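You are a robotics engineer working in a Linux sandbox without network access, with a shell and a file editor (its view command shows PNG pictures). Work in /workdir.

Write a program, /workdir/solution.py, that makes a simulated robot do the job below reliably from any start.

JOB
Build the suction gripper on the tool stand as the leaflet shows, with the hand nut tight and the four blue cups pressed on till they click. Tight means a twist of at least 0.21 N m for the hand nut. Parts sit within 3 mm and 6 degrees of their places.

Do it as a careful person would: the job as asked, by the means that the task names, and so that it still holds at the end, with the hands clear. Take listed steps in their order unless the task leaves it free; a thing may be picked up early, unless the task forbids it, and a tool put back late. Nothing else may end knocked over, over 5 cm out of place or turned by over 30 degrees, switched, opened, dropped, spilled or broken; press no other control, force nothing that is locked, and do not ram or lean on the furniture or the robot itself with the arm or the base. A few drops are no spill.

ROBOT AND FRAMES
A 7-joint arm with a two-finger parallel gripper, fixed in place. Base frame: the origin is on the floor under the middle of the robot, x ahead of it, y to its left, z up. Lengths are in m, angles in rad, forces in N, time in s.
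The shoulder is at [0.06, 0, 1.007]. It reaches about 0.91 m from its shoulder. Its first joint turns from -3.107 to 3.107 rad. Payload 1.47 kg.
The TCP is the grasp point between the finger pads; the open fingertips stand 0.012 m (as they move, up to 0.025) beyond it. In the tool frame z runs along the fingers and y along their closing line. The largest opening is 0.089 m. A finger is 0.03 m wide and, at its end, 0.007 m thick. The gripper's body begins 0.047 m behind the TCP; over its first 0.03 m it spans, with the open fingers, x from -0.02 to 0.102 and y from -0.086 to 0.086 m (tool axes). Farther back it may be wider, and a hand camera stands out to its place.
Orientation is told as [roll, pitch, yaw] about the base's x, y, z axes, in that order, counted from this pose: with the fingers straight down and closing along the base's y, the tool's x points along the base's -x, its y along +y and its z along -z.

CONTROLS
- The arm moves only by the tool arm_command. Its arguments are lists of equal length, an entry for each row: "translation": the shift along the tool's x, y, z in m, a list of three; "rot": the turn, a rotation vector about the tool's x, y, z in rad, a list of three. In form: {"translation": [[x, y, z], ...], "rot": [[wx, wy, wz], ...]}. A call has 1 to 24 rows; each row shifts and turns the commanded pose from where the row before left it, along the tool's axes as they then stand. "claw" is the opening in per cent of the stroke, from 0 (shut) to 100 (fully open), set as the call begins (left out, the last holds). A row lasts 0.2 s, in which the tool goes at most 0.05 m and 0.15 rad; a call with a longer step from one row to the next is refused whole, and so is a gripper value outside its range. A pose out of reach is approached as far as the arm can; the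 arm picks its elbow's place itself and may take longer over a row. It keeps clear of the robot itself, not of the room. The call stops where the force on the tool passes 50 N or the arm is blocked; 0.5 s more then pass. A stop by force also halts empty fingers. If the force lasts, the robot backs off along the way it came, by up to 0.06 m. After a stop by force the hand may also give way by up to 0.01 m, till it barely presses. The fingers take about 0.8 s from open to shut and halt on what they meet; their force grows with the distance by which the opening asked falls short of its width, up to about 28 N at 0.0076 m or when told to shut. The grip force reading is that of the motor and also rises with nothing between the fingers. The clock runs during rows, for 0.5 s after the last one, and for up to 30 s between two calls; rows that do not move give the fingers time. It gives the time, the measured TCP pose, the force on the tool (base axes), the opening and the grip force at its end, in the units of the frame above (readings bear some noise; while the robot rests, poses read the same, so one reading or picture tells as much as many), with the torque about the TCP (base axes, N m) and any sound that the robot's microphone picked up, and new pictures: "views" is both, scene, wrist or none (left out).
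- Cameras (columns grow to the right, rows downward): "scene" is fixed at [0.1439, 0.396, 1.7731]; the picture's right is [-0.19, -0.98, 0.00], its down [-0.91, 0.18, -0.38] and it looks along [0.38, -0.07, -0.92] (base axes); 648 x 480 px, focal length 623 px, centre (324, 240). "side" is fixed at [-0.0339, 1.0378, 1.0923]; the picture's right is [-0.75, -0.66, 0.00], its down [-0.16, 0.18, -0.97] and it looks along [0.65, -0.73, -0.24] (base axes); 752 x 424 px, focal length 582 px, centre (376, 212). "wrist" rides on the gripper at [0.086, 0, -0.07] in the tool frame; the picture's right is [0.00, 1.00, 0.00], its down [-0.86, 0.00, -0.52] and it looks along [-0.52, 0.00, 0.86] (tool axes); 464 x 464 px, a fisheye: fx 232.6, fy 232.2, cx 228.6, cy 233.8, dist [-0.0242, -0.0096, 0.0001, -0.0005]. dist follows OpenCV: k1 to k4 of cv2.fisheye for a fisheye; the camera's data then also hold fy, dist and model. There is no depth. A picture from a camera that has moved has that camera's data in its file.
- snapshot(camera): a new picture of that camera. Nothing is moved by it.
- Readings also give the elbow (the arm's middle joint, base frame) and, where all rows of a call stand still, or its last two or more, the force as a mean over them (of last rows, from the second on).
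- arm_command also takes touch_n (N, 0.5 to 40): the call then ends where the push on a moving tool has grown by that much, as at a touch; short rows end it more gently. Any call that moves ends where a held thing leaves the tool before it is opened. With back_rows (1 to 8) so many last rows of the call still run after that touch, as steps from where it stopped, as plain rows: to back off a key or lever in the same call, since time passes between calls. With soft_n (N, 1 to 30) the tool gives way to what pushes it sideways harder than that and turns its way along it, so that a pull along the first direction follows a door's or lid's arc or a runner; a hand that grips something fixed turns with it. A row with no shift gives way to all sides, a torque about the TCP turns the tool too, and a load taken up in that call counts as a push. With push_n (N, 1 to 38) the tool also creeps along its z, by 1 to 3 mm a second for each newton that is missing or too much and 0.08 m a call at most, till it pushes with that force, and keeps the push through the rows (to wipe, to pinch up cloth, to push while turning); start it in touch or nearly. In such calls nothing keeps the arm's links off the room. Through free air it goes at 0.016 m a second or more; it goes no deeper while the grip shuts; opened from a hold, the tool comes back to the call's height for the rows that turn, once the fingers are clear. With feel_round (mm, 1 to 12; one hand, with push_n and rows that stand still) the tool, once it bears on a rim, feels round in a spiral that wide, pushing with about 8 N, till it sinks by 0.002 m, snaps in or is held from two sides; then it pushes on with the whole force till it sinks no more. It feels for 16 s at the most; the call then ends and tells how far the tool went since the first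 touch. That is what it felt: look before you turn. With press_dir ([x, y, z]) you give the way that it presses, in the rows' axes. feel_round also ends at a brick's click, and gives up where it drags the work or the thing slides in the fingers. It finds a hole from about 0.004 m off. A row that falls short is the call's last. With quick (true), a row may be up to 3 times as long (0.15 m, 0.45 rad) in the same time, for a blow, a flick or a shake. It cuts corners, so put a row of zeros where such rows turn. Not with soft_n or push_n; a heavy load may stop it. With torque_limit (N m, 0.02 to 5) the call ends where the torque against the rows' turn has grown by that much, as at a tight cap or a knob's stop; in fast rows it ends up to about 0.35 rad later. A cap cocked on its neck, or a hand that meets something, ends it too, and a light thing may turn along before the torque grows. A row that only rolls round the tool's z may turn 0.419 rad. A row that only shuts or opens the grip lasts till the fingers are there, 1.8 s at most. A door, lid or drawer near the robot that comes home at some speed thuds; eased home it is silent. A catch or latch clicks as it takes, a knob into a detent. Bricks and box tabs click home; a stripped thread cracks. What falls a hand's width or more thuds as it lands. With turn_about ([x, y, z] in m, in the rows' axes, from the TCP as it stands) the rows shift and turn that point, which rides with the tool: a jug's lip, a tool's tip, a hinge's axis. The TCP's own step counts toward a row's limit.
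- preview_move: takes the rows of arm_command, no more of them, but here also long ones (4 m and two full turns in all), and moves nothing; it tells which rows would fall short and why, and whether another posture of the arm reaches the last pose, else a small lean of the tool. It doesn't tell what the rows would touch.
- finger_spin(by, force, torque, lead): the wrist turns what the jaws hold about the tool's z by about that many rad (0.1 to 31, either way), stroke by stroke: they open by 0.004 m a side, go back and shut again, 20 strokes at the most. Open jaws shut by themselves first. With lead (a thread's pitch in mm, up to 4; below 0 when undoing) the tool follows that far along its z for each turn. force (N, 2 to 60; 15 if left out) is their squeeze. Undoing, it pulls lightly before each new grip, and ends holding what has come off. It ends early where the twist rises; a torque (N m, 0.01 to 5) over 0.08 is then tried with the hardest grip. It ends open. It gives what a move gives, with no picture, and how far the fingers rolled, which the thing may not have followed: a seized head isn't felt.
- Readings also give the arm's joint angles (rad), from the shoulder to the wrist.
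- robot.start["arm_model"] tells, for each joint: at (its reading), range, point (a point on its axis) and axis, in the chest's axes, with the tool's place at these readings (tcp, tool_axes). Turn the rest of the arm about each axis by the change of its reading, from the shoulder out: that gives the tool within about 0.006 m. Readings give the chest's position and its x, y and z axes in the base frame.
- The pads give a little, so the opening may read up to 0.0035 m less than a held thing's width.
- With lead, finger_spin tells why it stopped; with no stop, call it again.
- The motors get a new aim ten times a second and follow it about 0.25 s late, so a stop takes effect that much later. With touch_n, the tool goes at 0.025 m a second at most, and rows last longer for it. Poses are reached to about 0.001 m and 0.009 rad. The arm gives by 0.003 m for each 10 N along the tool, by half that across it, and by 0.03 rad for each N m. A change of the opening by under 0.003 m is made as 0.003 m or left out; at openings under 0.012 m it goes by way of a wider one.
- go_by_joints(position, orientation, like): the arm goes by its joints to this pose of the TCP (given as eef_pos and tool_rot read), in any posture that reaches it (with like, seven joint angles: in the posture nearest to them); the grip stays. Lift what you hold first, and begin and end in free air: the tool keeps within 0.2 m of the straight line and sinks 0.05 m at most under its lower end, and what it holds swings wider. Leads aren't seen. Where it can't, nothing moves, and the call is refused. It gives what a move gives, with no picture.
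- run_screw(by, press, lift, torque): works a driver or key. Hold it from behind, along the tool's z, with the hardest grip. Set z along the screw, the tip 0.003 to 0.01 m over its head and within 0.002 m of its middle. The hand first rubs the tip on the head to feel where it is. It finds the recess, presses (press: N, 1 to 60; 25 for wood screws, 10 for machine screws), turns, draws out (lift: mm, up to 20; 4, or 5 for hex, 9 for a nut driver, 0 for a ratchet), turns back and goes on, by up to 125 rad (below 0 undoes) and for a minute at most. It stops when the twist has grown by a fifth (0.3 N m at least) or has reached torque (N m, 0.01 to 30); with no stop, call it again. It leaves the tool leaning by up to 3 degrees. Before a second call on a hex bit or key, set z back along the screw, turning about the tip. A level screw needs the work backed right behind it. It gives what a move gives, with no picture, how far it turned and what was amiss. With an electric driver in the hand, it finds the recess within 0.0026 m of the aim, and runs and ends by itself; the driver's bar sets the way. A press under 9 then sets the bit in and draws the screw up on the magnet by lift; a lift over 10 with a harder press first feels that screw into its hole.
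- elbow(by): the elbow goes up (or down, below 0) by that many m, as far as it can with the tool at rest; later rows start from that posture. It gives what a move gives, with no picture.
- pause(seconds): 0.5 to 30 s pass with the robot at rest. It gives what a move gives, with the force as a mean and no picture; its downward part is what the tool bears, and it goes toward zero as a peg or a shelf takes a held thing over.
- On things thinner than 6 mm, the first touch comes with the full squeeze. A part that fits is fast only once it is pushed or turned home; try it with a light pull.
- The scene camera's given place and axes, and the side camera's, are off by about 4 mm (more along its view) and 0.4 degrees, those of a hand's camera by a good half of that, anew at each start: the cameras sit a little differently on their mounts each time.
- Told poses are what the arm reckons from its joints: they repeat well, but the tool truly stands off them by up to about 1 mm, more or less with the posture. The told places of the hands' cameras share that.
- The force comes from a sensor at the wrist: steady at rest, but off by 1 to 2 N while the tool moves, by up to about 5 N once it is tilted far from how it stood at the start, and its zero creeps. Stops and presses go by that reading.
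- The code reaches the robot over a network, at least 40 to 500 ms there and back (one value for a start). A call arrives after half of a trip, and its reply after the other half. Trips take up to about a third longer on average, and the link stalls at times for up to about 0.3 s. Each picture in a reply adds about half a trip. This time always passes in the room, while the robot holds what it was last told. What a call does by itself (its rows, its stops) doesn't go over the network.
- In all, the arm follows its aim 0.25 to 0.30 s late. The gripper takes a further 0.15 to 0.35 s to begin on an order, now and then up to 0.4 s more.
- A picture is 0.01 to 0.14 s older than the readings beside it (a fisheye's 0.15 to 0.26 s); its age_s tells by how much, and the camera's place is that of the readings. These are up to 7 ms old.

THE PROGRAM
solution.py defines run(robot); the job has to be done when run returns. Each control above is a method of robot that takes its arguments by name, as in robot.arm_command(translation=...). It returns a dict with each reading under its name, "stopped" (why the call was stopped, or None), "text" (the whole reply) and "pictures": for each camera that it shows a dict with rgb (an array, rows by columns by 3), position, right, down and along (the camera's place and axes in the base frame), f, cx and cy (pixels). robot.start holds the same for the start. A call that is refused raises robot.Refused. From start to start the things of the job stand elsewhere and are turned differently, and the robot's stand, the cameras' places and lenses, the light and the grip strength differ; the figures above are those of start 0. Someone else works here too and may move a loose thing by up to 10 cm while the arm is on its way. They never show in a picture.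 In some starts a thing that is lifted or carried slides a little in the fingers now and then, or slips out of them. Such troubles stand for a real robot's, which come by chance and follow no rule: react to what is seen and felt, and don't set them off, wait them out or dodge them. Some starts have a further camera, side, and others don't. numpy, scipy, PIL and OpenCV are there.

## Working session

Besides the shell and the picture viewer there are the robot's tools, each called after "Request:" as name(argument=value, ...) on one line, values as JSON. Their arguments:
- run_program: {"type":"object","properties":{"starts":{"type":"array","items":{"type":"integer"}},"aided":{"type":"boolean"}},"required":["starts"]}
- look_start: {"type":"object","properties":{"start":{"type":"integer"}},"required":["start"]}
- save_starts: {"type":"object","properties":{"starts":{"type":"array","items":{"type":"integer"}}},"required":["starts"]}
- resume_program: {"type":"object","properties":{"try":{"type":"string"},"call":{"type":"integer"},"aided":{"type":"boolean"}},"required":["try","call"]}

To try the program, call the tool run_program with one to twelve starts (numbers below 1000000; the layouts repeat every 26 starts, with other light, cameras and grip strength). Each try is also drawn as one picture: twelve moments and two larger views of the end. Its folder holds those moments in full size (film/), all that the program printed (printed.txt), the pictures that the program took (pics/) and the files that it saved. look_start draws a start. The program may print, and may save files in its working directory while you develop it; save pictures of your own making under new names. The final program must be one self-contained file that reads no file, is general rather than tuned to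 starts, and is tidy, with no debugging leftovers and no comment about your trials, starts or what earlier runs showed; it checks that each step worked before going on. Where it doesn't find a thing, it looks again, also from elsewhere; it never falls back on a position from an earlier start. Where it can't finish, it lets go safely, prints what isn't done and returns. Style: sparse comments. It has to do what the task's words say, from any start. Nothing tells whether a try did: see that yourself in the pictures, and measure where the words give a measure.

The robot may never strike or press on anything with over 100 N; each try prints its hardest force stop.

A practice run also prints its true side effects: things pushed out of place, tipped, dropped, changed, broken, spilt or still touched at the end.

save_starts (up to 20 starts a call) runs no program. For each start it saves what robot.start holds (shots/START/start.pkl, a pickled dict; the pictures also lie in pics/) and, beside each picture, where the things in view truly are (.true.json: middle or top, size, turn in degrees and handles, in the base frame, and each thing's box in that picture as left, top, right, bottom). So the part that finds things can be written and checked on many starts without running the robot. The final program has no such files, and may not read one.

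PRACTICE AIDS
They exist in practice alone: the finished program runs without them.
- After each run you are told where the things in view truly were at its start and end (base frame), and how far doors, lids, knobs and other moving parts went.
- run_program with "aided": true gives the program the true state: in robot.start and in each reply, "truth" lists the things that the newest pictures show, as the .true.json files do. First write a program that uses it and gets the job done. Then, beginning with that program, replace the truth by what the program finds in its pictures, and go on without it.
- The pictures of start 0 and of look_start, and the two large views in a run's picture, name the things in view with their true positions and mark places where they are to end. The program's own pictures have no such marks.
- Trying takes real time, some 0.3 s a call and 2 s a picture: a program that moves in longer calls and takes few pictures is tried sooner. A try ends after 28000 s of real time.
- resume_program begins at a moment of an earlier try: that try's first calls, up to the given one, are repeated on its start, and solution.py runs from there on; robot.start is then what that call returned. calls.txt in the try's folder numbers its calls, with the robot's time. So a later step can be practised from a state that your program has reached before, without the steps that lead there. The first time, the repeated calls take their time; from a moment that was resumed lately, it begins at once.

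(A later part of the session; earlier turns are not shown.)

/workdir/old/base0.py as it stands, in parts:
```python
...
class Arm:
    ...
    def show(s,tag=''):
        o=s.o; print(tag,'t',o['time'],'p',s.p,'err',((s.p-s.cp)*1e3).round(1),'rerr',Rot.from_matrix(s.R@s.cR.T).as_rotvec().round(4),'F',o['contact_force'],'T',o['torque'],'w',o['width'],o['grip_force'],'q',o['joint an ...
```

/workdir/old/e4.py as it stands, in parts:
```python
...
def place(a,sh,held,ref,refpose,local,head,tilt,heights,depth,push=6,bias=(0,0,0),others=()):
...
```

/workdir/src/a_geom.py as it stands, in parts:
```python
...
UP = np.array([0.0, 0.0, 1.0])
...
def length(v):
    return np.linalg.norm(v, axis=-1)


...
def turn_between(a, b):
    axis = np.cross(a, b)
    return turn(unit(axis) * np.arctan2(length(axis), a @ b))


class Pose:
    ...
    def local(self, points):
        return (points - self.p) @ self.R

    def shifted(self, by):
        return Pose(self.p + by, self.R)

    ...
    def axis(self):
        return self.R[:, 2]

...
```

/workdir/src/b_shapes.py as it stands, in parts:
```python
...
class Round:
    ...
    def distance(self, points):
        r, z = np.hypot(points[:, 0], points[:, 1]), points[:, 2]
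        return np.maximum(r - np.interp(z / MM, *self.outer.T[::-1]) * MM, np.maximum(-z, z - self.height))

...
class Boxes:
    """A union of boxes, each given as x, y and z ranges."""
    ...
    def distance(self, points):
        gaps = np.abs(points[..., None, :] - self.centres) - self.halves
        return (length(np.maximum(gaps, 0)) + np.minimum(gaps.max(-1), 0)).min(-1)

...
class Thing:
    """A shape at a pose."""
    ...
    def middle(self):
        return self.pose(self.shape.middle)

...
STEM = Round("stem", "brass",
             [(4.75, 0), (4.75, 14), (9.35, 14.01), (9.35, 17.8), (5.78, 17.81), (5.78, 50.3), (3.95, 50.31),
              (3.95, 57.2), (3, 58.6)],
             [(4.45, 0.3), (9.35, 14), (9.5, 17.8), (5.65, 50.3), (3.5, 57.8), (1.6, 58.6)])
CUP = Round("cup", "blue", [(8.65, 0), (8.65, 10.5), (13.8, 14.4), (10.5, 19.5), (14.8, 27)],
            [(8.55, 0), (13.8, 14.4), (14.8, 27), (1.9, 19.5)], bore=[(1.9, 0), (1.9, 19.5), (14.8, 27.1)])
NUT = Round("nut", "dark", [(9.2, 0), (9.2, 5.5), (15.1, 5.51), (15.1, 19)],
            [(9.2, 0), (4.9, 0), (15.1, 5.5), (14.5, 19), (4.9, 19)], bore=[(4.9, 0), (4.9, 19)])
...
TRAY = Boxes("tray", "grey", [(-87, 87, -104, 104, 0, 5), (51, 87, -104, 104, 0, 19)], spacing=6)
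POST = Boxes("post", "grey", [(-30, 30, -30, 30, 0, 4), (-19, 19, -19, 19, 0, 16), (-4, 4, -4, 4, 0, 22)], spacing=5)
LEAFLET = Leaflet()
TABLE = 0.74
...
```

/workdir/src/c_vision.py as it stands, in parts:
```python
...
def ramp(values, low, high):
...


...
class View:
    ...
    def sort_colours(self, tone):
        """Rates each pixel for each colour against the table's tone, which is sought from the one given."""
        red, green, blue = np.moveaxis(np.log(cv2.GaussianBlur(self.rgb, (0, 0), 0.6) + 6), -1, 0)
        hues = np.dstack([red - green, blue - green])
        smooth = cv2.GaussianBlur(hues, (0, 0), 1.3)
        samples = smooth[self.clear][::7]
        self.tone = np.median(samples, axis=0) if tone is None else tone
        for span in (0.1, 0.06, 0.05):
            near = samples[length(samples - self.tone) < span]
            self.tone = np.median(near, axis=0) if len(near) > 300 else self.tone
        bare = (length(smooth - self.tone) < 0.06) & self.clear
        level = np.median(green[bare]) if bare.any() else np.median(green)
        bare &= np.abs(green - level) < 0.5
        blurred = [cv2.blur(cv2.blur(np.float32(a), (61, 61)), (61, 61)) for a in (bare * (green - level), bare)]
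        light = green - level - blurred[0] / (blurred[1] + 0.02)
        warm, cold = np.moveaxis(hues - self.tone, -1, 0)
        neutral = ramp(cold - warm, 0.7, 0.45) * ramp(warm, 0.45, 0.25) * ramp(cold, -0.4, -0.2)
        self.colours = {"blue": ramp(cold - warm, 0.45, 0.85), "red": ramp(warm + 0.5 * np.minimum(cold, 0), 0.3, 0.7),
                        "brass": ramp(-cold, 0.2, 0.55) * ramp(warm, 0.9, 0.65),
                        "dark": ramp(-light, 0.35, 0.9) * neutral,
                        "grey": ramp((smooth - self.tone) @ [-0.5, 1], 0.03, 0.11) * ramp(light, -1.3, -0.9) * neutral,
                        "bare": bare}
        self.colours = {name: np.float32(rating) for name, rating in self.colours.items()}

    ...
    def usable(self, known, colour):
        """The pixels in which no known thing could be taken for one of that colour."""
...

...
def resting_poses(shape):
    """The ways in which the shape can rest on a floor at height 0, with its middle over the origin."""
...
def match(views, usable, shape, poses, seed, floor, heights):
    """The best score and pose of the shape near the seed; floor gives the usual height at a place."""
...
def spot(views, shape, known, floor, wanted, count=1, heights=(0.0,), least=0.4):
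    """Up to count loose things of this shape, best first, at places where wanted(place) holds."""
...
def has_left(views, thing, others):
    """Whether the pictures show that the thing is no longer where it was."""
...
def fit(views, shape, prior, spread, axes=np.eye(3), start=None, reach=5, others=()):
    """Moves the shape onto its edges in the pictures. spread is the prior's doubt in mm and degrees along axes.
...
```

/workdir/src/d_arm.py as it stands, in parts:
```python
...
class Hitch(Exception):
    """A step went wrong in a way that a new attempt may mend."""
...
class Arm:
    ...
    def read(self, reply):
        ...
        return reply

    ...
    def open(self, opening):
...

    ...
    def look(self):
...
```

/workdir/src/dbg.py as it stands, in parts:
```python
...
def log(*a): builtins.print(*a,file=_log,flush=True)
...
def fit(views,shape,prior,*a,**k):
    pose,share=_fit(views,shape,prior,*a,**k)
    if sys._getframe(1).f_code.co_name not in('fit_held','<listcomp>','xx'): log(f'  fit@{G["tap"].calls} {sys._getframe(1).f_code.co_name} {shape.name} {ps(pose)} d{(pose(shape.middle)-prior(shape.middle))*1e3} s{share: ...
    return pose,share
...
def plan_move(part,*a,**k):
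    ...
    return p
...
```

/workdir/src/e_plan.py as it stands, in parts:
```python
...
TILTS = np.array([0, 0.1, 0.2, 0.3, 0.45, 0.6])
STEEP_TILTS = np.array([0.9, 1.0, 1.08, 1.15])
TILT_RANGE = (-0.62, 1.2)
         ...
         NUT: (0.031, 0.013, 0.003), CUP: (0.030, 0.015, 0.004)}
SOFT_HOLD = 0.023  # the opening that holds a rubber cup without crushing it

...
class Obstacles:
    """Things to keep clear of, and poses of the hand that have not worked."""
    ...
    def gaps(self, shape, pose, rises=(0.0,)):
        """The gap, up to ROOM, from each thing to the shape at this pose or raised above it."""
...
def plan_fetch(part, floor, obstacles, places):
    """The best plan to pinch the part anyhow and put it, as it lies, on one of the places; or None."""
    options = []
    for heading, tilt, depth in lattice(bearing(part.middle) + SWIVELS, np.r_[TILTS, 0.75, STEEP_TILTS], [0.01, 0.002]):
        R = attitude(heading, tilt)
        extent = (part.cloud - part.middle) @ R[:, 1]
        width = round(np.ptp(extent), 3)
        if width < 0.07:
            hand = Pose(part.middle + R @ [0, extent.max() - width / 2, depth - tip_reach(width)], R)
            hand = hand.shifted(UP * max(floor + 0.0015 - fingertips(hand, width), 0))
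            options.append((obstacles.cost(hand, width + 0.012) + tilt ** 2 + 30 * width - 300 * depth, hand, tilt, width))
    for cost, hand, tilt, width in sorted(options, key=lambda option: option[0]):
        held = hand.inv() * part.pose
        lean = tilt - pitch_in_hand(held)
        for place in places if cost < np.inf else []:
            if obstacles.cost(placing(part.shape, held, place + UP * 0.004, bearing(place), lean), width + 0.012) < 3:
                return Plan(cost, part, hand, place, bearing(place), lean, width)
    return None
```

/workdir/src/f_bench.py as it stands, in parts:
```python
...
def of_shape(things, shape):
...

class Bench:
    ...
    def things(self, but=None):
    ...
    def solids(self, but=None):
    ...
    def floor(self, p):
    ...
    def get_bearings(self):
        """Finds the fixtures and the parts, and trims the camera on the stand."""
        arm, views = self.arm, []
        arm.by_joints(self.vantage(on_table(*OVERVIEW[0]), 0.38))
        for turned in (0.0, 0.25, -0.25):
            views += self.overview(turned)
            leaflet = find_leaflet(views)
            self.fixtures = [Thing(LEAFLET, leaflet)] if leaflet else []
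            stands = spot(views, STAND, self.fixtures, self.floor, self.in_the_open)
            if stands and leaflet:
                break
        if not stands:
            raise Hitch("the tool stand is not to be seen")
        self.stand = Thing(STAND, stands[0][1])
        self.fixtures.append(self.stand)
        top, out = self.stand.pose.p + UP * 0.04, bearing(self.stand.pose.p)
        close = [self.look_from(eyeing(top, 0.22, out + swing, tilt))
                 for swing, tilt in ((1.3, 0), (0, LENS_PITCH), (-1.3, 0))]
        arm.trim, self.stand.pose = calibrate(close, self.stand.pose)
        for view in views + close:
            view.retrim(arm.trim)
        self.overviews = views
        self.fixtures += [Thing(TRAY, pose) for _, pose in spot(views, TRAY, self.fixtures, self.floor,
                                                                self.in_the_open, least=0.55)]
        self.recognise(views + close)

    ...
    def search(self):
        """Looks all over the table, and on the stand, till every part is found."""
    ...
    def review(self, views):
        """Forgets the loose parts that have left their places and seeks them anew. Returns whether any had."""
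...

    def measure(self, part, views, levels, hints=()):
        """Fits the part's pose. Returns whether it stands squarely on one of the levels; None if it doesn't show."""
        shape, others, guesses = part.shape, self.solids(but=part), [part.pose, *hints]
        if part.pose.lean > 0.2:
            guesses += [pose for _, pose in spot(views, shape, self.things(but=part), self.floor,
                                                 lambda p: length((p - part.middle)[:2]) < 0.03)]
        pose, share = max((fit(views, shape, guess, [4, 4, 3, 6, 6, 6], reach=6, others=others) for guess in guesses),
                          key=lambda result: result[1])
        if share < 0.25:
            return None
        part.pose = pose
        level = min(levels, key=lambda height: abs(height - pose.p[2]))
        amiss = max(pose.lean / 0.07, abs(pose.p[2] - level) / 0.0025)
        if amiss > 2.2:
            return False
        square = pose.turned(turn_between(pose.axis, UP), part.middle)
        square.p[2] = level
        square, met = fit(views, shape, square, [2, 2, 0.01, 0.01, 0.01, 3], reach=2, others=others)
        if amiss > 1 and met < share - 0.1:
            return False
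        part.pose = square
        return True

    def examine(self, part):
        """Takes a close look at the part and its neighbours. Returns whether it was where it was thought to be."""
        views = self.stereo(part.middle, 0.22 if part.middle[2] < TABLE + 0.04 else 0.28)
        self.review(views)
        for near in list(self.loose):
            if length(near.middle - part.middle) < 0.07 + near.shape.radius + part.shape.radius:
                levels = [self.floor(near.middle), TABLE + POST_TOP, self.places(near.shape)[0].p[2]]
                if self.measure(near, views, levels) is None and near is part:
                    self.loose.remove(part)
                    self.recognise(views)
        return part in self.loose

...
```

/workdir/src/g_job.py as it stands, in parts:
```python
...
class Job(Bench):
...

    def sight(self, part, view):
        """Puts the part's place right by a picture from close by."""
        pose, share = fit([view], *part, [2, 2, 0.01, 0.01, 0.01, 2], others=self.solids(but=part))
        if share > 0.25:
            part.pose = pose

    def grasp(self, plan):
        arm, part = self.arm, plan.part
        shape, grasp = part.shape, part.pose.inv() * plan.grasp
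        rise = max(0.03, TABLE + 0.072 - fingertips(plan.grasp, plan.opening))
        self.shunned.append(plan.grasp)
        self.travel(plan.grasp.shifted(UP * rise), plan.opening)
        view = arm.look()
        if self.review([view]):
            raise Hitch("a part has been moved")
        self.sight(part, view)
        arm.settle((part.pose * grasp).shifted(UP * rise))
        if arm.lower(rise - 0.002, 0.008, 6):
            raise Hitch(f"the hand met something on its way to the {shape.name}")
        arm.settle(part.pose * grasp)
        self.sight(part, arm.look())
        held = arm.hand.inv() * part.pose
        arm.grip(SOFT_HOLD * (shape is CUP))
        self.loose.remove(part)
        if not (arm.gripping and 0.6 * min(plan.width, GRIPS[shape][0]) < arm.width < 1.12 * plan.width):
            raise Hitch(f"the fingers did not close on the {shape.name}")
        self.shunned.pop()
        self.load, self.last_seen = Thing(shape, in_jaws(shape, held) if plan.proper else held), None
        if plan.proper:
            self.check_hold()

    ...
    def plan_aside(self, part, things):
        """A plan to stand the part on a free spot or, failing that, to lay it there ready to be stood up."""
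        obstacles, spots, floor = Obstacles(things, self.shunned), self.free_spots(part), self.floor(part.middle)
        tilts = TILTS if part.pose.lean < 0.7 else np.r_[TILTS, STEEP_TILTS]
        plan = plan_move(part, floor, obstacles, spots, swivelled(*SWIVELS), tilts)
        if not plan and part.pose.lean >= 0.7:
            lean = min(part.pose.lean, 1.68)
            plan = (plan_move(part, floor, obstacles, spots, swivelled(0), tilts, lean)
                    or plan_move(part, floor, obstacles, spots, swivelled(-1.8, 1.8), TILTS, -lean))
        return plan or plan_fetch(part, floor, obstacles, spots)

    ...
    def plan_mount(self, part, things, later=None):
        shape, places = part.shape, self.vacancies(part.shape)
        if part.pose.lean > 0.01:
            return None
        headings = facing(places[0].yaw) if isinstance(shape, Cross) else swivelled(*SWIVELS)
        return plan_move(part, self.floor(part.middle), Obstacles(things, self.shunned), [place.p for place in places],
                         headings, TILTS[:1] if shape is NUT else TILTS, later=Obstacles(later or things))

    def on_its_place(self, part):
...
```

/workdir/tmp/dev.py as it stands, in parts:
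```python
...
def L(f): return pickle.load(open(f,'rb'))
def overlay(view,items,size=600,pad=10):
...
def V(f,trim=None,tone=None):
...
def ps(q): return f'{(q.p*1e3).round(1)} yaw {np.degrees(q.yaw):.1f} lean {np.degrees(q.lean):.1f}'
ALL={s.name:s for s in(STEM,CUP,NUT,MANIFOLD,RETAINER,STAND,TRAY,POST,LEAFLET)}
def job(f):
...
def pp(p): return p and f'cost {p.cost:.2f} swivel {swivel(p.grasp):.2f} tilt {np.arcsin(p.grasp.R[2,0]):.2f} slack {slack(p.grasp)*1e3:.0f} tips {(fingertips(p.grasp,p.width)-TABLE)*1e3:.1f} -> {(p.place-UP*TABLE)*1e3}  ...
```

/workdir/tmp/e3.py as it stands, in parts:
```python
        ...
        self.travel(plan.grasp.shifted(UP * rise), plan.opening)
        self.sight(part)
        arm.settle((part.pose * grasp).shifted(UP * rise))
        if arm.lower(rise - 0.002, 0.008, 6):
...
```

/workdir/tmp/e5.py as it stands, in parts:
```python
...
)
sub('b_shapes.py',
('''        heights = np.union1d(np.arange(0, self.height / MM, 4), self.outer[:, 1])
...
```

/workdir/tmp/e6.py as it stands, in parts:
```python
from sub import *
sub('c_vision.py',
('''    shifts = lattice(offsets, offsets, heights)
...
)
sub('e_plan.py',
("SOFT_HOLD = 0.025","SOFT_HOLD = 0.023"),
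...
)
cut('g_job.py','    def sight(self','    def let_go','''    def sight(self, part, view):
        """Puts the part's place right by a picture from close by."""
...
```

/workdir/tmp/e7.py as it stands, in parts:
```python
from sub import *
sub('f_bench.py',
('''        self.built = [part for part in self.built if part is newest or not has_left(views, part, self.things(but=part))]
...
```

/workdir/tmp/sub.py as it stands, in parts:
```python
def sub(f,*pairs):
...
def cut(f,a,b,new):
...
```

```bash
cd /workdir && cat > tmp/q7.py <<'E'
exec(open('/workdir/tmp/dev.py').read())
import os
def light_of(v):
    green=np.log(cv2.GaussianBlur(v.rgb,(0,0),0.6)+6)[...,1]; bare=v.colours['bare']>0
    level=np.median(green[bare])
    bl=[cv2.blur(cv2.blur(np.float32(a),(61,61)),(61,61)) for a in (bare*(green-level),bare)]
    return green-level-bl[0]/(bl[1]+0.02)
WALL=Boxes('wall','dark',[(50,51,-104,104,5,19)])
for d in sorted(glob.glob('/workdir/runs/02[36]_*')):
    b=job(sorted(glob.glob(d+'/s*.pkl'))[0]); vs=b.overviews
    nut=[np.array(t['centre']) for v in vs for t in v.truth if 'nut' in t['name']][-1]
    known=[t for t in b.things() if t.shape is not NUT]; tr=of_shape(known,TRAY)[0]
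    ls=[light_of(v) for v in vs]; neutral=[np.where(l<-0.36,v.colours['dark']/(ramp(-l,.35,.9)+1e-6),0) for v,l in zip(vs,ls)]
    out=[]
    for lo,hi,wall in((.35,.9,0),(.35,.9,1),(.55,.95,0),(.55,.95,1),(.5,1.1,1)):
        for v,l,n in zip(vs,ls,neutral): v.colours['dark']=np.float32(ramp(-l,lo,hi)*n)
        us=[v.usable(known+[(WALL,tr.pose)]*wall,'dark') for v in vs]
        sc,po=match(vs,us,NUT,resting_poses(NUT)[:1],nut,b.floor,(0.0,)); out.append(f'{sc:.2f}')
    print(os.path.basename(d),nut,out)
E
python3 tmp/q7.py
```

```text
023_start260 [0.569 0.453 0.749] ['0.74', '0.74', '0.71', '0.71', '0.69']
023_start268 [ 0.72  -0.049  0.749] ['0.74', '0.74', '0.74', '0.74', '0.73']
023_start269 [0.71  0.107 0.749] ['0.74', '0.74', '0.74', '0.74', '0.71']
023_start271 [0.347 0.103 0.749] ['0.66', '0.66', '0.62', '0.62', '0.58']
023_start272 [0.558 0.091 0.754] ['0.44', '0.44', '0.61', '0.61', '0.57']
023_start273 [0.719 0.022 0.749] ['0.76', '0.76', '0.76', '0.76', '0.75']
023_start274 [0.52  0.03  0.749] ['0.62', '0.62', '0.62', '0.62', '0.58']
023_start275 [ 0.559 -0.08   0.749] ['0.74', '0.74', '0.70', '0.70', '0.64']
023_start276 [ 0.537 -0.033  0.754] ['0.45', '0.45', '0.61', '0.61', '0.54']
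026_start260 [0.569 0.453 0.749] ['0.72', '0.72', '0.71', '0.71', '0.69']
026_start277 [0.504 0.342 0.749] ['0.75', '0.75', '0.75', '0.75', '0.71']
026_start278 [0.608 0.077 0.754] ['0.33', '0.46', '0.45', '0.58', '0.55']
026_start279 [0.567 0.059 0.754] ['0.52', '0.52', '0.59', '0.59', '0.56']
026_start280 [0.736 0.394 0.749] ['0.72', '0.72', '0.75', '0.75', '0.75']
026_start281 [0.702 0.129 0.749] ['0.74', '0.74', '0.73', '0.73', '0.71']
026_start282 [0.434 0.095 0.749] ['0.66', '0.66', '0.57', '0.57', '0.51']
026_start283 [0.769 0.077 0.749] ['0.74', '0.74', '0.72', '0.72', '0.70']
026_start284 [0.738 0.09  0.749] ['0.74', '0.74', '0.74', '0.74', '0.73']
026_start285 [ 0.816 -0.092  0.749] ['0.72', '0.72', '0.76', '0.76', '0.75']
```

```bash
cd /workdir/tmp && cat sub.py && python3 - <<'E'
from sub import *
sub('b_shapes.py','''POST = Boxes(''','''PEGS = [(2, -82.5), (2, -27.5), (2, 27.5), (2, 82.5), (-61, 57.5)]
TRAY_FITTINGS = Boxes("pegs and shaded wall", "dark",
                      [(x - 3, x + 3, y - 3, y + 3, 5, 11) for x, y in PEGS] + [(50, 51, -104, 104, 5, 19)], spacing=4)
POST = Boxes(''')
sub('c_vision.py','ramp(-light, 0.35, 0.9)','ramp(-light, 0.5, 0.9)')
sub('f_bench.py','''        self.fixtures += [Thing(TRAY, pose) for _, pose in spot(views, TRAY, self.fixtures, self.floor,
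                                                                self.in_the_open, least=0.55)]
''','''        for _, pose in spot(views, TRAY, self.fixtures, self.floor, self.in_the_open, least=0.55):
            self.fixtures += [Thing(TRAY, pose), Thing(TRAY_FITTINGS, pose)]
''')
sub('e_plan.py','SOFT_HOLD = 0.023','SOFT_HOLD = 0.019')
sub('e_plan.py','STEEP_TILTS = np.array([0.9, 1.0, 1.08, 1.15])','ALL_TILTS = np.r_[TILTS, 0.75, 0.9, 1.0, 1.08, 1.15]')
sub('e_plan.py','np.r_[TILTS, 0.75, STEEP_TILTS]','ALL_TILTS')
sub('g_job.py','tilts = TILTS if part.pose.lean < 0.7 else np.r_[TILTS, STEEP_TILTS]','tilts = TILTS if isinstance(part.shape, Round) and part.pose.lean < 0.7 else ALL_TILTS')
sub('g_job.py','''        return plan_move(part, self.floor(part.middle), Obstacles(things, self.shunned), [place.p for place in places],
                         headings, TILTS[:1] if shape is NUT else TILTS, later=Obstacles(later or things))
''','''        tilts = {NUT: TILTS[:1], STEM: TILTS, CUP: TILTS}.get(shape, ALL_TILTS)
        return plan_move(part, self.floor(part.middle), Obstacles(things, self.shunned), [place.p for place in places],
                         headings, tilts, later=Obstacles(later or things))
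''')
E
cd /workdir; sed -i 's/STAND,TRAY,POST,LEAFLET)}/STAND,TRAY,TRAY_FITTINGS,POST,LEAFLET)}/' tmp/dev.py src/dbg.py
cat > tmp/q8.py <<'E'
exec(open('/workdir/tmp/dev.py').read())
b=job('/workdir/runs/026_start277/s179.pkl')
tr=of_shape(b.fixtures,TRAY)[0]; fit_=Thing(TRAY_FITTINGS,tr.pose); b.fixtures.append(fit_)
s=of_shape(b.loose,STEM)[0]
print(pp(b.plan_aside(s,b.things(but=s))))
b.loose.remove(s)
rng=np.random.default_rng(0)
for shape in (STEM,CUP,NUT):
  for lying in (0,1):
    res=[]; t0=time.time()
    while len(res)<25:
        poses=resting_poses(shape); 
        q=poses[0] if not lying else poses[rng.integers(2,len(poses))]
        q=q.shifted(tr.pose([rng.uniform(-.08,.05),rng.uniform(-.1,.1),.005]))
        if Obstacles([fit_]).gaps(shape,q)[0]<0.0003 or (TRAY_FITTINGS.distance(tr.pose.local(q(shape.cloud)))<0).any(): continue
        part=Thing(shape,q); b.loose.append(part)
        p=b.plan_mount(part,b.things(but=part)); k='m'
        if not p: p=b.plan_aside(part,b.things(but=part)); k='-' if not p else 'a' if p.proper else 'f'
        if not p: print('   none',shape.name,(tr.pose.local(part.middle)*1e3).round(),q.axis.round(2))
        res.append(k); b.loose.remove(part)
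    print(shape.name,lying,''.join(res),f'{time.time()-t0:.0f}s')
E
python3 tmp/q8.py
```

```text
def sub(f,*pairs):
    f='/workdir/src/'+f; s=open(f).read()
    for a,b in pairs:
        assert a in s,(f,a)
        s=s.replace(a,b)
    open(f,'w').write(s)
def cut(f,a,b,new):
    f='/workdir/src/'+f; s=open(f).read(); i=s.index(a); j=s.index(b,i) if b else len(s)
    open(f,'w').write(s[:i]+new+s[j:])Traceback (most recent call last):
  File "<stdin>", line 2, in <module>
  File "/workdir/tmp/sub.py", line 3, in sub
    for a,b in pairs:
        ^^^
ValueError: too many values to unpack (expected 2)
Traceback (most recent call last):
  File "/workdir/tmp/q8.py", line 1, in <module>
    exec(open('/workdir/tmp/dev.py').read())
    ~~~~^^^^^^^^^^^^^^^^^^^^^^^^^^^^^^^^^^^^
  File "<string>", line 30, in <module>
NameError: name 'TRAY_FITTINGS' is not defined
```

```bash
cd /workdir/tmp && cat >> sub.py <<'E'

def rep(f,a,b): sub(f,(a,b))
E
python3 - <<'E'
from sub import *
rep('b_shapes.py','''POST = Boxes(''','''PEGS = [(2, -82.5), (2, -27.5), (2, 27.5), (2, 82.5), (-61, 57.5)]
TRAY_FITTINGS = Boxes("pegs and shaded wall", "dark",
                      [(x - 3, x + 3, y - 3, y + 3, 5, 11) for x, y in PEGS] + [(50, 51, -104, 104, 5, 19)], spacing=4)
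POST = Boxes(''')
rep('c_vision.py','ramp(-light, 0.35, 0.9)','ramp(-light, 0.5, 0.9)')
rep('f_bench.py','''        self.fixtures += [Thing(TRAY, pose) for _, pose in spot(views, TRAY, self.fixtures, self.floor,
                                                                self.in_the_open, least=0.55)]
''','''        for _, pose in spot(views, TRAY, self.fixtures, self.floor, self.in_the_open, least=0.55):
            self.fixtures += [Thing(TRAY, pose), Thing(TRAY_FITTINGS, pose)]
''')
rep('e_plan.py','SOFT_HOLD = 0.023','SOFT_HOLD = 0.019')
rep('e_plan.py','STEEP_TILTS = np.array([0.9, 1.0, 1.08, 1.15])','ALL_TILTS = np.r_[TILTS, 0.75, 0.9, 1.0, 1.08, 1.15]')
rep('e_plan.py','np.r_[TILTS, 0.75, STEEP_TILTS]','ALL_TILTS')
rep('g_job.py','tilts = TILTS if part.pose.lean < 0.7 else np.r_[TILTS, STEEP_TILTS]','tilts = TILTS if isinstance(part.shape, Round) and part.pose.lean < 0.7 else ALL_TILTS')
rep('g_job.py','''        return plan_move(part, self.floor(part.middle), Obstacles(things, self.shunned), [place.p for place in places],
                         headings, TILTS[:1] if shape is NUT else TILTS, later=Obstacles(later or things))
''','''        tilts = {NUT: TILTS[:1], STEM: TILTS, CUP: TILTS}.get(shape, ALL_TILTS)
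        return plan_move(part, self.floor(part.middle), Obstacles(things, self.shunned), [place.p for place in places],
                         headings, tilts, later=Obstacles(later or things))
''')
E
cd /workdir; python3 tmp/q8.py
```

```text
cost 2.70 swivel -0.20 tilt 0.00 slack 193 tips 11.8 -> [ 485.758 -221.654    0.   ] swivel 0.00 lean -1.70
stem 0 mmmmmmmmmmmmmmmmmmmmmmmmm 7s
stem 1 faaaaffaffffaffaaaaaffaaa 18s
cup 0 mmmmmmmmmmmmmmmmmmmmmmmmm 10s
cup 1 aaaaaaaaafaaaaaaaaaaaaaaa 7s
nut 0 mmmmmmmmmmmmammmmmmmmmmmm 4s
nut 1 aafaafaaffaafaaaaaaafaaaa 13s
```

```bash
cd /workdir && cat > tmp/q9.py <<'E'
exec(open('/workdir/tmp/dev.py').read())
import re,os
tot=0
for d in sorted(glob.glob('/workdir/runs/026_*')):
    ss=sorted(glob.glob(d+'/s*.pkl')); lines=open(d+'/log.txt').read().split('\n')
    calls=[int(re.search(r'fit@(\d+)',l).group(1)) for l in lines if ' sight ' in l]
    out=[]
    for c in calls:
        f=[s for s in ss if int(s[-7:-4])<c][-1]; st=L(f)
        th={n:[Thing(ALL[a],Pose(p,R)) for a,p,R in st[n]] for n in('fixtures','built','loose')}
        al=sum(th.values(),[]); v=V(f'{d}/v{c:03d}.pkl',st['trim'],st['tone']); tot+=1
        for part in th['loose']:
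            if has_left([v],part,[t for t in al if t is not part]):
                e=min([length(np.array(t['centre'])-part.middle) for t in v.truth if part.shape.name in t['name']]+[1])
                out.append(f'{c}:{part.shape.name}:{e*1e3:.0f}mm:z{(v.hand.p[2]-TABLE)*1e3:.0f}')
    print(os.path.basename(d),out,flush=True)
print(tot)
E
python3 tmp/q9.py
```

```text
026_start260 []
026_start277 []
026_start278 []
026_start279 ['308:cup:70mm:z29']
026_start280 []
026_start281 []
026_start282 []
026_start283 ['54:manifold:91mm:z31']
026_start284 []
026_start285 []
250
```

```bash
cd /workdir/tmp && python3 - <<'E'
from sub import *
rep('g_job.py','''    def sight(self, part, view):
        """Puts the part's place right by a picture from close by."""
''','''    def sight(self, part):
        """Puts the part's place right by a picture from close by."""
        view = self.arm.look()
        if self.review([view]):
            raise Hitch("a part has been moved")
''')
rep('g_job.py','''        view = arm.look()
        if self.review([view]):
            raise Hitch("a part has been moved")
        self.sight(part, view)
''','''        self.sight(part)
''')
rep('g_job.py','self.sight(part, arm.look())','self.sight(part)')
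E
cd /workdir; sed -n '/^\[240\] mount/,/^\[403\] mount/p' runs/026_start282/log.txt | grep -v '^  \.\|follow\|step\|examine' | sed 's/F\[[^]]*\] T[-0-9.]* //' | cut -c1-170 | tail -75
```

```text
  fit@282 sight stem [ 440.9 -294.8    7.6] y143.0 a[-1.2 -1. ] d[ 2.9  0.4 -0. ] s0.52 | err [ 1.3 -1.3  7.9] tilt 0
  +287 arm n6 touch_n=6 p[ 440.3 -295.6   58. ] w23.7 g0 j0.3  
  fit@289 sight stem [ 442.1 -295.6    7.6] y143.0 a[-1.2 -1. ] d[ 1.2 -0.8 -0. ] s0.44 | err [ 2.5 -2.1  7.9] tilt 0
  held@291 stem [ 442.2 -295.6    7.8] y142.0 a[-1.3 -1.1] d[ 0.   0.2 -0. ] | err [ 2.6 -2.2  7.1] tilt 1
[293] set_down  t=415.8
  held@295 stem [ 439.5 -294.6   29.9] y142.0 a[-0.3 -0.1] d[0.1 0.  0.3] | err [ 2.4 -2.7  7.2] tilt 0
  +296 arm n8 touch_n=4 p[ 438.6 -294.1   55.9] w11.5 g27 j0.3  STOP stopped in row 8: the force on the tool changed by as much as was asked; the commanded pose now lies 
  +298 arm n11 touch_n=2.5 p[ 438.6 -294.1   55.9] w11.5 g28 j0.3  STOP stopped in row 3: the force on the tool changed by as much as was asked; the commanded pose now li
  plan cup 0.6s cost 1.23 swivel 0.20 tilt 0.45 -> [592.1  50.   92.1] swivel 0.00 lean 0.00
  plan cup 0.3s cost 1.38 swivel 1.81 tilt 0.30 -> [592.1  50.   92.1] swivel 0.00 lean 0.00
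  fit@305 <genexpr> stem [ 431.8 -295.4    9.2] y142.4 a[9.4 6.1] d[-3.2  2.7  0.7] s0.47 | err [-0.4 -0.3  9. ] tilt 0
[305] move_aside stem [ 431.8 -295.4    9.2] y142.4 a[9.4 6.1] t=431.0
  plan stem 0.3s cost 0.12 swivel -0.01 tilt -0.06 -> [ 470.8 -318.8    0. ] swivel 0.00 lean 0.00
[305] grasp  t=431.0
  fit@307 sight stem [ 432.3 -297.2    9.2] y141.7 a[9.4 6. ] d[ 0.6 -1.8 -0. ] s0.24 | err [ 0.2 -2.1  9. ] tilt 0
  +308 arm n5 touch_n=6 p[ 439.2 -290.7   61.7] w23.7 g0 j0.1  
  fit@311 sight stem [ 431.3 -296.3    9.2] y142.1 a[9.4 6.1] d[-0.5 -0.8  0. ] s0.24 | err [-0.9 -1.2  9. ] tilt 0
  held@313 stem [ 431.3 -296.1    5.4] y141.5 a[9.1 5.9] d[ 0.3 -0.4  3.9] | err [-0.   0.9  4.2] tilt 11
[315] set_down  t=441.9
  held@317 stem [ 471.8 -319.8   25.5] y141.9 a[-0.4 -0. ] d[ 0.1  0.2 -0.2] | err [-0.4  0.2  4.8] tilt 5
  +319 arm n8 touch_n=4 p[ 471.5 -319.2   60.2] w11.5 g28 j0.2  STOP stopped in row 8: the force on the tool changed by as much as was asked; the commanded pose now lies 
  +321 arm n12 touch_n=2.5 p[ 471.5 -319.2   60.2] w11.5 g28 j0.2  STOP stopped in row 3: the force on the tool changed by as much as was asked; the commanded pose now li
  plan cup 0.5s cost 1.23 swivel 0.20 tilt 0.45 -> [592.1  50.   92.1] swivel 0.00 lean 0.00
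  plan cup 0.3s cost 1.38 swivel 1.81 tilt 0.30 -> [592.1  50.   92.1] swivel 0.00 lean 0.00
  fit@328 <genexpr> stem [ 473.5 -321.6    6.3] y140.4 a[-2.3 -1.4] d[ 1.  -3.3 -2.6] s0.43 | err [-2.7 -1.4  6.6] tilt 0
[328] move_aside stem [ 473.5 -321.6    6.3] y140.4 a[-2.3 -1.4] t=458.6
  plan stem 0.1s cost 0.01 swivel 0.00 tilt 0.02 -> [ 439.2 -294.3    0. ] swivel 0.00 lean 0.00
[328] grasp  t=458.6
  fit@330 sight stem [ 477.4 -321.4    6.3] y140.3 a[-2.3 -1.4] d[ 3.9  0.3 -0. ] s0.57 | err [ 1.2 -1.1  6.6] tilt 0
  +332 arm n6 touch_n=6 p[ 475.3 -322.5   55.6] w23.7 g0 j-0.3  
  fit@334 sight stem [ 477.8 -321.9    6.3] y140.3 a[-2.3 -1.4] d[ 0.4 -0.5 -0. ] s0.48 | err [ 1.6 -1.6  6.6] tilt 0
  held@336 stem [ 478.  -321.6    6.9] y142.1 a[-2.3 -1.5] d[-0.   0.2 -0.4] | err [ 1.8 -2.4  6.2] tilt 3
[338] set_down  t=469.4
  held@340 stem [ 439.3 -293.6   29.4] y142.2 a[-0.1 -0.4] d[-0.1 -0.1  1. ] | err [ 2.2 -1.8  5.7] tilt 1
  +341 arm n8 touch_n=4 p[ 438.7 -293.9   54.7] w11.5 g28 j-0.3  
  +342 arm n10 touch_n=2.5 p[ 438.9 -294.    54.7] w11.5 g28 j-0.3  STOP stopped in row 3: the force on the tool changed by as much as was asked; the commanded pose now l
  plan cup 0.6s cost 1.23 swivel 0.20 tilt 0.45 -> [592.1  50.   92.1] swivel 0.00 lean 0.00
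  plan cup 0.4s cost 1.38 swivel 1.81 tilt 0.30 -> [592.1  50.   92.1] swivel 0.00 lean 0.00
  fit@349 <genexpr> stem [ 433.5 -294.3    7.7] y142.0 a[6.1 2.1] d[-3.1  1.3  1. ] s0.46 | err [-0.4 -1.2  7.8] tilt 0
[349] move_aside stem [ 433.5 -294.3    7.7] y142.0 a[6.1 2.1] t=483.9
  plan stem 0.3s cost 0.04 swivel -0.01 tilt -0.06 -> [ 470.8 -318.8    0. ] swivel 0.00 lean 0.00
[349] grasp  t=483.9
  fit@351 sight stem [ 435.6 -295.5    7.7] y141.9 a[6.1 2.1] d[ 2.1 -1.2 -0. ] s0.40 | err [ 1.7 -2.4  7.8] tilt 0
  +353 arm n6 touch_n=6 p[ 440.6 -293.8   58.2] w23.7 g0 j-0.5  
  fit@356 sight stem [ 435.4 -294.3    7.7] y142.0 a[6.1 2.1] d[-0.2  1.2  0. ] s0.33 | err [ 1.5 -1.3  7.8] tilt 0
  held@358 stem [ 434.6 -295.3    3.9] y141.6 a[6.1 2.1] d[ 0.3 -0.1  4.3] | err [ 1.7 -0.3  3. ] tilt 6
[360] set_down  t=496.0
  held@362 stem [ 470.6 -318.8   25. ] y142.1 a[-0.   0.1] d[0.  0.2 0.6] | err [ 0.6 -0.7  2.3] tilt 4
  +363 arm n8 touch_n=4 p[ 471.5 -318.9   57.7] w11.5 g28 j-0.4  STOP stopped in row 8: the force on the tool changed by as much as was asked; the commanded pose now lies
  +365 arm n12 touch_n=2.5 p[ 471.6 -318.9   57.7] w11.5 g28 j-0.4  STOP stopped in row 3: the force on the tool changed by as much as was asked; the commanded pose now l
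  plan cup 0.6s cost 1.23 swivel 0.20 tilt 0.45 -> [592.1  50.   92.1] swivel 0.00 lean 0.00
  plan cup 0.3s cost 1.38 swivel 1.81 tilt 0.30 -> [592.1  50.   92.1] swivel 0.00 lean 0.00
  fit@372 <genexpr> stem [ 468.9 -319.8    7.8] y142.1 a[-0.5 -0.6] d[-2.1 -1.8 -0.4] s0.42 | err [-2.3 -1.1  8. ] tilt 0
[372] move_aside stem [ 468.9 -319.8    7.8] y142.1 a[-0.5 -0.6] t=511.6
  plan stem 0.1s cost 0.00 swivel 0.00 tilt 0.00 -> [ 439.2 -294.3    0. ] swivel 0.00 lean 0.00
[372] grasp  t=511.6
  fit@374 sight stem [ 473.6 -319.9    7.8] y142.1 a[-0.5 -0.6] d[ 4.6 -0.1 -0. ] s0.56 | err [ 2.3 -1.2  8. ] tilt 0
  +376 arm n5 touch_n=6 p[ 473.3 -320.1   58. ] w23.7 g0 j0.1  
  fit@378 sight stem [ 474.6 -320.9    7.8] y142.1 a[-0.5 -0.6] d[ 1. -1. -0.] s0.42 | err [ 3.3 -2.2  8. ] tilt 0
  held@380 stem [ 474.9 -320.6    7.7] y141.9 a[-0.5 -0.6] d[0.  0.  0.2] | err [ 2.6 -3.   7. ] tilt 0
[382] set_down  t=522.6
  held@384 stem [ 439.  -294.5   29.4] y142.3 a[-0.2  0. ] d[0.  0.1 0.1] | err [ 2.9 -2.5  7.7] tilt 0
  +385 arm n8 touch_n=4 p[ 438.1 -293.3   55.7] w11.5 g28 j0.1  
  +386 arm n11 touch_n=2.5 p[ 438.  -293.3   55.7] w11.5 g28 j0.1  STOP stopped in row 3: the force on the tool changed by as much as was asked; the commanded pose now li
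  plan cup 0.5s cost 1.23 swivel 0.20 tilt 0.45 -> [592.1  50.   92.1] swivel 0.00 lean 0.00
  plan cup 0.3s cost 1.38 swivel 1.81 tilt 0.30 -> [592.1  50.   92.1] swivel 0.00 lean 0.00
  fit@393 <genexpr> stem [ 435.8 -293.1    3.6] y144.1 a[1.8 2. ] d[-2.8  2.3 -4.2] s0.73 | err [ 0.7 -0.1  3.9] tilt 0
  fit@393 measure stem [ 436.8 -291.9    0. ] y144.1 a[-0.  0.] d[0.  0.3 0. ] s0.66 | err [0.8 0.1 0.3] tilt 0
  plan stem 0.2s cost 0.75 swivel -0.00 tilt 0.00 -> [589.1 150.   40.7] swivel 0.00 lean 0.00
[393] grasp  t=536.7
  fit@395 sight stem [ 436.  -291.4    0. ] y144.1 a[-0.  0.] d[-0.8  0.4 -0. ] s0.79 | err [-0.   0.6  0.3] tilt 0
  +397 arm n6 touch_n=6 p[ 435.8 -291.6   49.6] w23.7 g0 j-0.2  
  fit@399 sight stem [ 435.  -291.3    0. ] y144.1 a[-0. -0.] d[-1.   0.1 -0. ] s0.76 | err [-1.   0.7  0.3] tilt 0
  held@401 stem [ 435.1 -291.2    4.3] y142.3 a[0.1 0.2] d[ 0.   0.  -4.2] | err [-1.8  0.9  3.6] tilt 0
[403] mount  t=547.8
```

```bash
cd /workdir; grep -n 'stem' runs/026_start282/log.txt | grep -v plan | sed -n '1,60p' | grep -v 'z0' | cut -c1-170 | grep -n -- '-29[0-9]\|move_aside\|-3[0-9][0-9]' | head -24; cat > tmp/q10.py <<'E'
exec(open('/workdir/tmp/dev.py').read())
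d='/workdir/runs/026_start282/'
b=job(d+'s301.pkl') if 0 else job(sorted(f for f in glob.glob(d+'s*.pkl') if int(f[-7:-4])<305)[-1])
s=min(of_shape(b.loose,STEM),key=lambda t:t.middle[1]); print(ps(s.pose))
vs=[V(d+f'v{n}.pkl',b.st['trim'],b.st['tone']) for n in (303,305)]
t=[t for t in vs[0].truth if 'stem' in t['name'] and t['centre'][1]<-.28][0]; tp=Pose([*t['centre'][:2],TABLE])
ims=[]
for g in (s.pose,tp,Pose([*s.pose.p[:2],TABLE])):
    p,sh=fit(vs,STEM,g,[4,4,3,6,6,6],reach=6); print(ps(p),sh)
    ims.append(np.vstack([overlay(v,[(STEM,p)],400) for v in vs]))
cv2.imwrite('/workdir/tmp/a.png',np.hstack(ims))
E
python3 tmp/q10.py
```

```text
40:283:[203] move_aside stem [ 457.9 -101.     7. ] y-4.4 a[ 0.3 -0.7] t=305.8
44:299:  held@216 stem [ 439.  -294.7   25.4] y142.4 a[ 0.  -0.3] d[-0.1 -0.2 -0.7] | err [ 1.1 -0.8  2.7] tilt 0
60:375:[276] examine stem [ 439.3 -294.7    7. ] y142.4 a[-0.  -0.2] t=395.3
[ 439.9 -295.   748. ] yaw 142.0 lean 0.1
[ 431.8 -295.4  749.2] yaw 142.4 lean 11.3 0.4664310954063604
[ 436.8 -292.3  741.4] yaw 1.7 lean 0.3 0.7198581560283688
[ 436.7 -292.2  741.5] yaw -1.5 lean 0.4 0.6996466431095406
```

View /workdir/tmp/a.png

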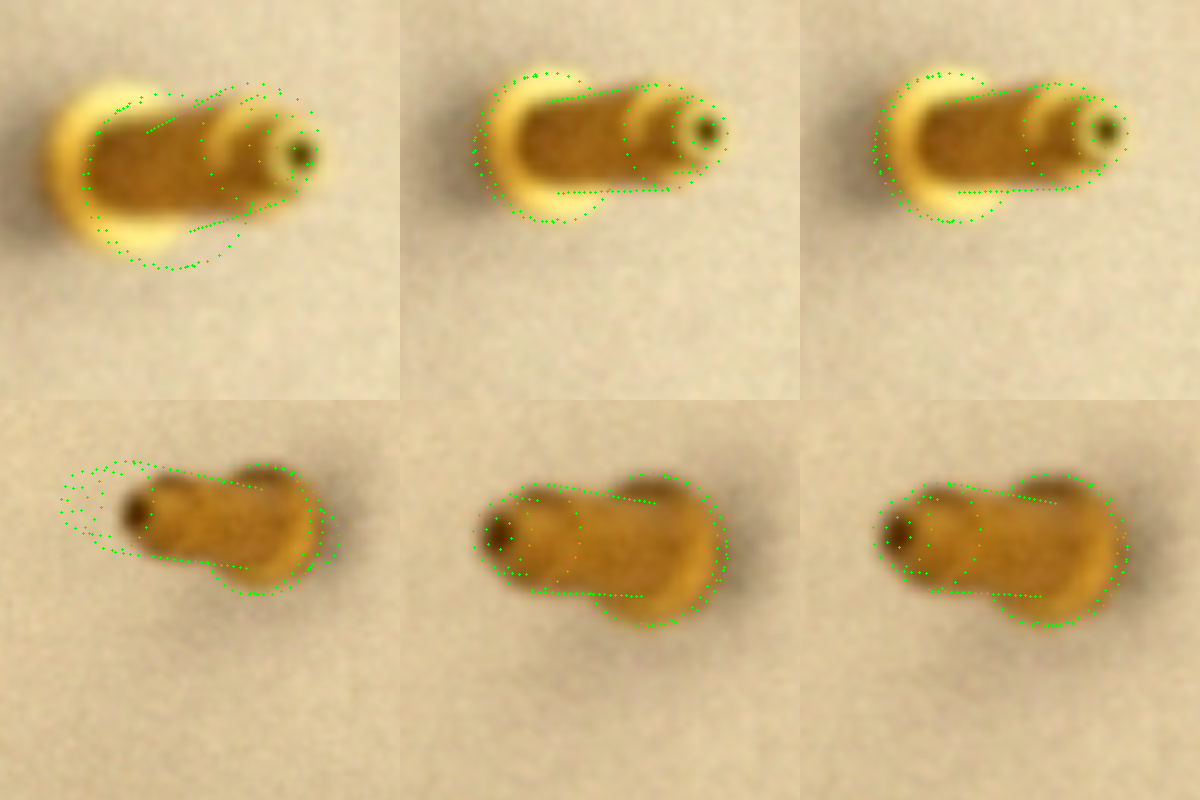

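```bash
cd /workdir; grep -n 'stem' runs/026_start282/log.txt | grep -v plan | grep -- ' -10[0-9]\.\| -9[0-9]\.' | cut -c1-230 | head; grep -h 'genexpr' runs/02[36]*/log.txt | python3 -c "
import sys,re
n=0
for l in sys.stdin:
    m=re.search(r'err \[(.*?)\] tilt (\d+)',l)
    if not m: continue
    e=list(map(float,m.group(1).split())); n+=1
    if int(m.group(2))<3 and abs(e[2])>3.5 and max(map(abs,e))<30: print(l.strip()[:150])
print(n)"
```

```text
19:  spot stem ['0.68 [455.9 159.6   0. ] y0.0 a[0. 0.]', '0.65 [490.6 115.2   0. ] y0.0 a[0. 0.]', '0.62 [458.4 -98.9   0. ] y0.0 a[0. 0.]', '0.58 [ 483.4 -169.1    0. ] y0.0 a[0. 0.]']
277:[199] examine stem [458.4 -98.9   0. ] y0.0 a[0. 0.] t=300.0
280:  fit@203 <genexpr> stem [ 457.9 -101.     7. ] y-4.4 a[ 0.3 -0.7] d[-0.3 -2.4  7. ] s0.59 | err [ 0.1 -2.3  7.3] tilt 0
283:[203] move_aside stem [ 457.9 -101.     7. ] y-4.4 a[ 0.3 -0.7] t=305.8
287:  fit@205 sight stem [459.3 -98.9   7. ] y-4.3 a[ 0.3 -0.7] d[ 1.4  2.  -0. ] s0.58 | err [ 1.5 -0.3  7.3] tilt 0
292:  fit@210 sight stem [458.8 -98.5   7. ] y-4.4 a[ 0.3 -0.7] d[-0.4  0.4 -0. ] s0.47 | err [1.  0.1 7.3] tilt 0
294:  held@212 stem [458.6 -99.2   2.6] y165.6 a[ 0.4 -0.5] d[-0.   0.1  4.5] | err [ 0.8 -0.5  1.9] tilt 0
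fit@203 <genexpr> stem [ 457.9 -101.     7. ] y-4.4 a[ 0.3 -0.7] d[-0.3 -2.4  7. ] s0.59 | err [ 0.1 -2.3  7.3] tilt 0
fit@280 <genexpr> stem [ 438.  -295.3    7.6] y143.0 a[-1.2 -1. ] d[-1.9 -0.9  0.6] s0.46 | err [-1.6 -1.8  7.9] tilt 0
fit@305 <genexpr> stem [ 431.8 -295.4    9.2] y142.4 a[9.4 6.1] d[-3.2  2.7  0.7] s0.47 | err [-0.4 -0.3  9. ] tilt 0
fit@328 <genexpr> stem [ 473.5 -321.6    6.3] y140.4 a[-2.3 -1.4] d[ 1.  -3.3 -2.6] s0.43 | err [-2.7 -1.4  6.6] tilt 0
fit@349 <genexpr> stem [ 433.5 -294.3    7.7] y142.0 a[6.1 2.1] d[-3.1  1.3  1. ] s0.46 | err [-0.4 -1.2  7.8] tilt 0
fit@372 <genexpr> stem [ 468.9 -319.8    7.8] y142.1 a[-0.5 -0.6] d[-2.1 -1.8 -0.4] s0.42 | err [-2.3 -1.1  8. ] tilt 0
fit@393 <genexpr> stem [ 435.8 -293.1    3.6] y144.1 a[1.8 2. ] d[-2.8  2.3 -4.2] s0.73 | err [ 0.7 -0.1  3.9] tilt 0
fit@263 <genexpr> stem [633.6 402.2  10.1] y-134.0 a[ 4.6 -5.5] d[-3.9 -0.7  3.6] s0.49 | err [ -5.1  -0.6 -29.9] tilt 0
649
```

```bash
cd /workdir/tmp && python3 - <<'E'
from sub import *
cut('f_bench.py','    def measure(self, part','    def examine(','''    def measure(self, part, views, levels, hints=()):
        """Fits the part's pose. Returns whether it stands squarely on one of the levels; None if it doesn't show."""
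        shape, others, guesses = part.shape, self.solids(but=part), [part.pose, *hints]

        def best_fit(starts, spread, reach):
            fits = [fit(views, shape, start, spread, reach=reach, others=others) for start in starts]
            return max(fits, key=lambda result: result[1], default=(None, 0))

        def squared(guess):
            foot = guess(shape.middle) - shape.middle
            level = min(levels, key=lambda height: abs(height - guess.p[2]))
            return Pose([*foot[:2], level], turn_between(guess.axis, UP) @ guess.R)

        if part.pose.lean > 0.2:
            guesses += [pose for _, pose in spot(views, shape, self.things(but=part), self.floor,
                                                 lambda p: length((p - part.middle)[:2]) < 0.03)]
        pose, share = best_fit(guesses, [4, 4, 3, 6, 6, 6], 6)
        if share < 0.25:
            return None
        amiss = max(pose.lean / 0.07, abs(pose.p[2] - squared(pose).p[2]) / 0.0025)
        starts = [squared(guess) for guess in [pose] + guesses * int(amiss > 1) if guess.lean < 0.5]
        square, met = best_fit(starts, [2, 2, 0.01, 0.01, 0.01, 3], 2 if amiss < 1 else 4)
        stands = amiss < 1 or met > share - 0.1 * (amiss < 2.2)
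        part.pose = square if stands else pose
        return bool(stands)

''')
E
cd /workdir; cat > tmp/q11.py <<'E'
exec(open('/workdir/tmp/dev.py').read())
d='/workdir/runs/026_start282/'
for c in (203,280,305,328,349,372):
    b=job(sorted(f for f in glob.glob(d+'s*.pkl') if int(f[-7:-4])<c)[-1])
    s=min(of_shape(b.loose,STEM),key=lambda t:t.middle[1]) if c>203 else min(of_shape(b.loose,STEM),key=lambda t:length(t.middle-[.458,-.099,.77]))
    vs=[V(d+f'v{n}.pkl',b.st['trim'],b.st['tone']) for n in (c-2,c)]
    a=ps(s.pose); print(a,b.measure(s,vs,[TABLE,TABLE+.016,TABLE+.04]),ps(s.pose))
E
python3 tmp/q11.py; sed -i "s/in('fit_held','<listcomp>','xx')/in('fit_held','xx')/" src/dbg.py; python3 --version; sed -n '/^\[311\] tighten/,/^\[471\] mount/p' runs/026_start280/log.txt | grep -v '^  \.\|follow\|step\|examine' | sed 's/F\[[^]]*\] T[-0-9.]* //' | cut -c1-150 | sed -n '8,40p'
```

```text
[458.4 -98.9 740. ] yaw 0.0 lean 0.0 True [458.6 -98.9 740. ] yaw -0.0 lean 0.0
[ 439.3 -294.7  747. ] yaw 142.4 lean 0.2 True [ 438.7 -294.1  740. ] yaw 143.1 lean 0.0
[ 439.9 -295.   748. ] yaw 142.0 lean 0.1 True [ 437.2 -291.8  740. ] yaw 141.9 lean 0.0
[ 471.5 -319.   748.9] yaw 141.9 lean 0.2 True [ 474.5 -321.2  740. ] yaw 140.5 lean 0.0
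[ 439.7 -294.4  746.6] yaw 142.2 lean 0.2 True [ 437.6 -292.1  740. ] yaw 142.1 lean 0.0
[ 470.8 -318.4  748.1] yaw 142.1 lean 0.2 True [ 471.3 -319.   740. ] yaw 142.3 lean 0.0
Python 3.13.15
  fit@327 sight cup [455.5 267.6   0. ] y-0.0 a[0. 0.] d[-0.3  0.4  0. ] s0.92 | err [-0.5  0.6 -0.5] tilt 0
  +330 arm n8 touch_n=6 p[456.2 267.8  31.2] w42.3 g0 j0.4  
  fit@335 sight cup [454.7 267.3   0. ] y-0.0 a[0. 0.] d[-0.9 -0.3  0. ] s0.62 | err [-1.3  0.3 -0.5] tilt 0
  held@337 cup [454.6 267.8   0.5] y-168.8 a[ 0.  -0.1] d[ 0.  -0.1 -0.3] | err [-1.4  0.7  0. ] tilt 1
  +338 arm n4  p[455.5 267.7  35.2] w30.4 g1 j0.4  STOP stopped in row 2: the held thing left the tool; the commanded pose is now the measured one
HITCH the part left the fingers
[339] recover t=690.1
[341] inspect t=693.5
  spot cup []
[347] overview  t=703.4
  spot cup ['0.79 [456.9 267.3   0. ] y0.0 a[0. 0.]']
  fit@365 <genexpr> cup [456.3 267.9   1.1] y-0.0 a[-1.2 -0.9] d[-0.9  0.5  1.1] s0.94 | err [-0.   0.7  0.6] tilt 0
  fit@365 measure cup [455.9 267.8   0. ] y-0.0 a[-0. -0.] d[-0.1  0.   0. ] s0.94 | err [-0.1  0.8 -0.5] tilt 0
  plan cup 0.2s cost 0.02 swivel -0.40 tilt 0.00 -> [589.2 399.6  91.8] swivel 0.00 lean 0.00
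[365] grasp  t=728.0
  fit@367 sight cup [455.6 267.6   0. ] y-0.0 a[0. 0.] d[-0.3 -0.2  0. ] s0.92 | err [-0.4  0.6 -0.5] tilt 0
  +369 arm n8 touch_n=6 p[455.5 267.4  32.1] w42.3 g0 j0.8  
  fit@371 sight cup [455.7 270.4   0. ] y-0.0 a[0. 0.] d[ 0.1  2.9 -0. ] s0.04 | err [-29.3 -62.6  -0.5] tilt 86
HITCH the fingers did not close on the cup
[372] recover t=738.2
[376] inspect t=744.9
  spot cup ['0.62 [484.8 319.3  11.7] y90.0 a[ 0.  56.9]']
  spot cup ['0.70 [485.  320.3  11.7] y90.0 a[ 0.  56.9]']
  fit@386 <genexpr> cup [482.4 320.3  13.1] y101.8 a[ 9.4 56.4] d[-0.2  0.9  0.4] s0.87 | err [-0.4  0.6 -0.3] tilt 86
  fit@386 <genexpr> cup [482.4 320.3  13. ] y101.5 a[ 9.5 56.4] d[-0.4 -0.1  0.4] s0.86 | err [-0.4  0.6 -0.3] tilt 86
[386] move_aside cup [482.4 320.3  13.1] y101.8 a[ 9.4 56.4] t=760.8
  plan cup 0.0s None
  plan cup 0.0s None
  plan cup 0.0s cost 4.83 swivel 0.75 tilt 0.45 -> [407.1 387.2   0. ] swivel -1.80 lean -1.52
[386] grasp  t=760.8
  fit@388 sight cup [482.4 319.8  13.1] y101.5 a[ 9.7 56.4] d[ 0.1 -0.5  0. ] s0.87 | err [-0.3  0.1 -0.3] tilt 86
  +390 arm n9 touch_n=6 p[484.2 328.2  31.3] w42.3 g0 j2.6  
  fit@392 sight cup [482.5 319.3  13.1] y101.7 a[ 9.5 56.4] d[ 0.  -0.5  0. ] s0.55 | err [-0.3 -0.4 -0.3] tilt 86
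```

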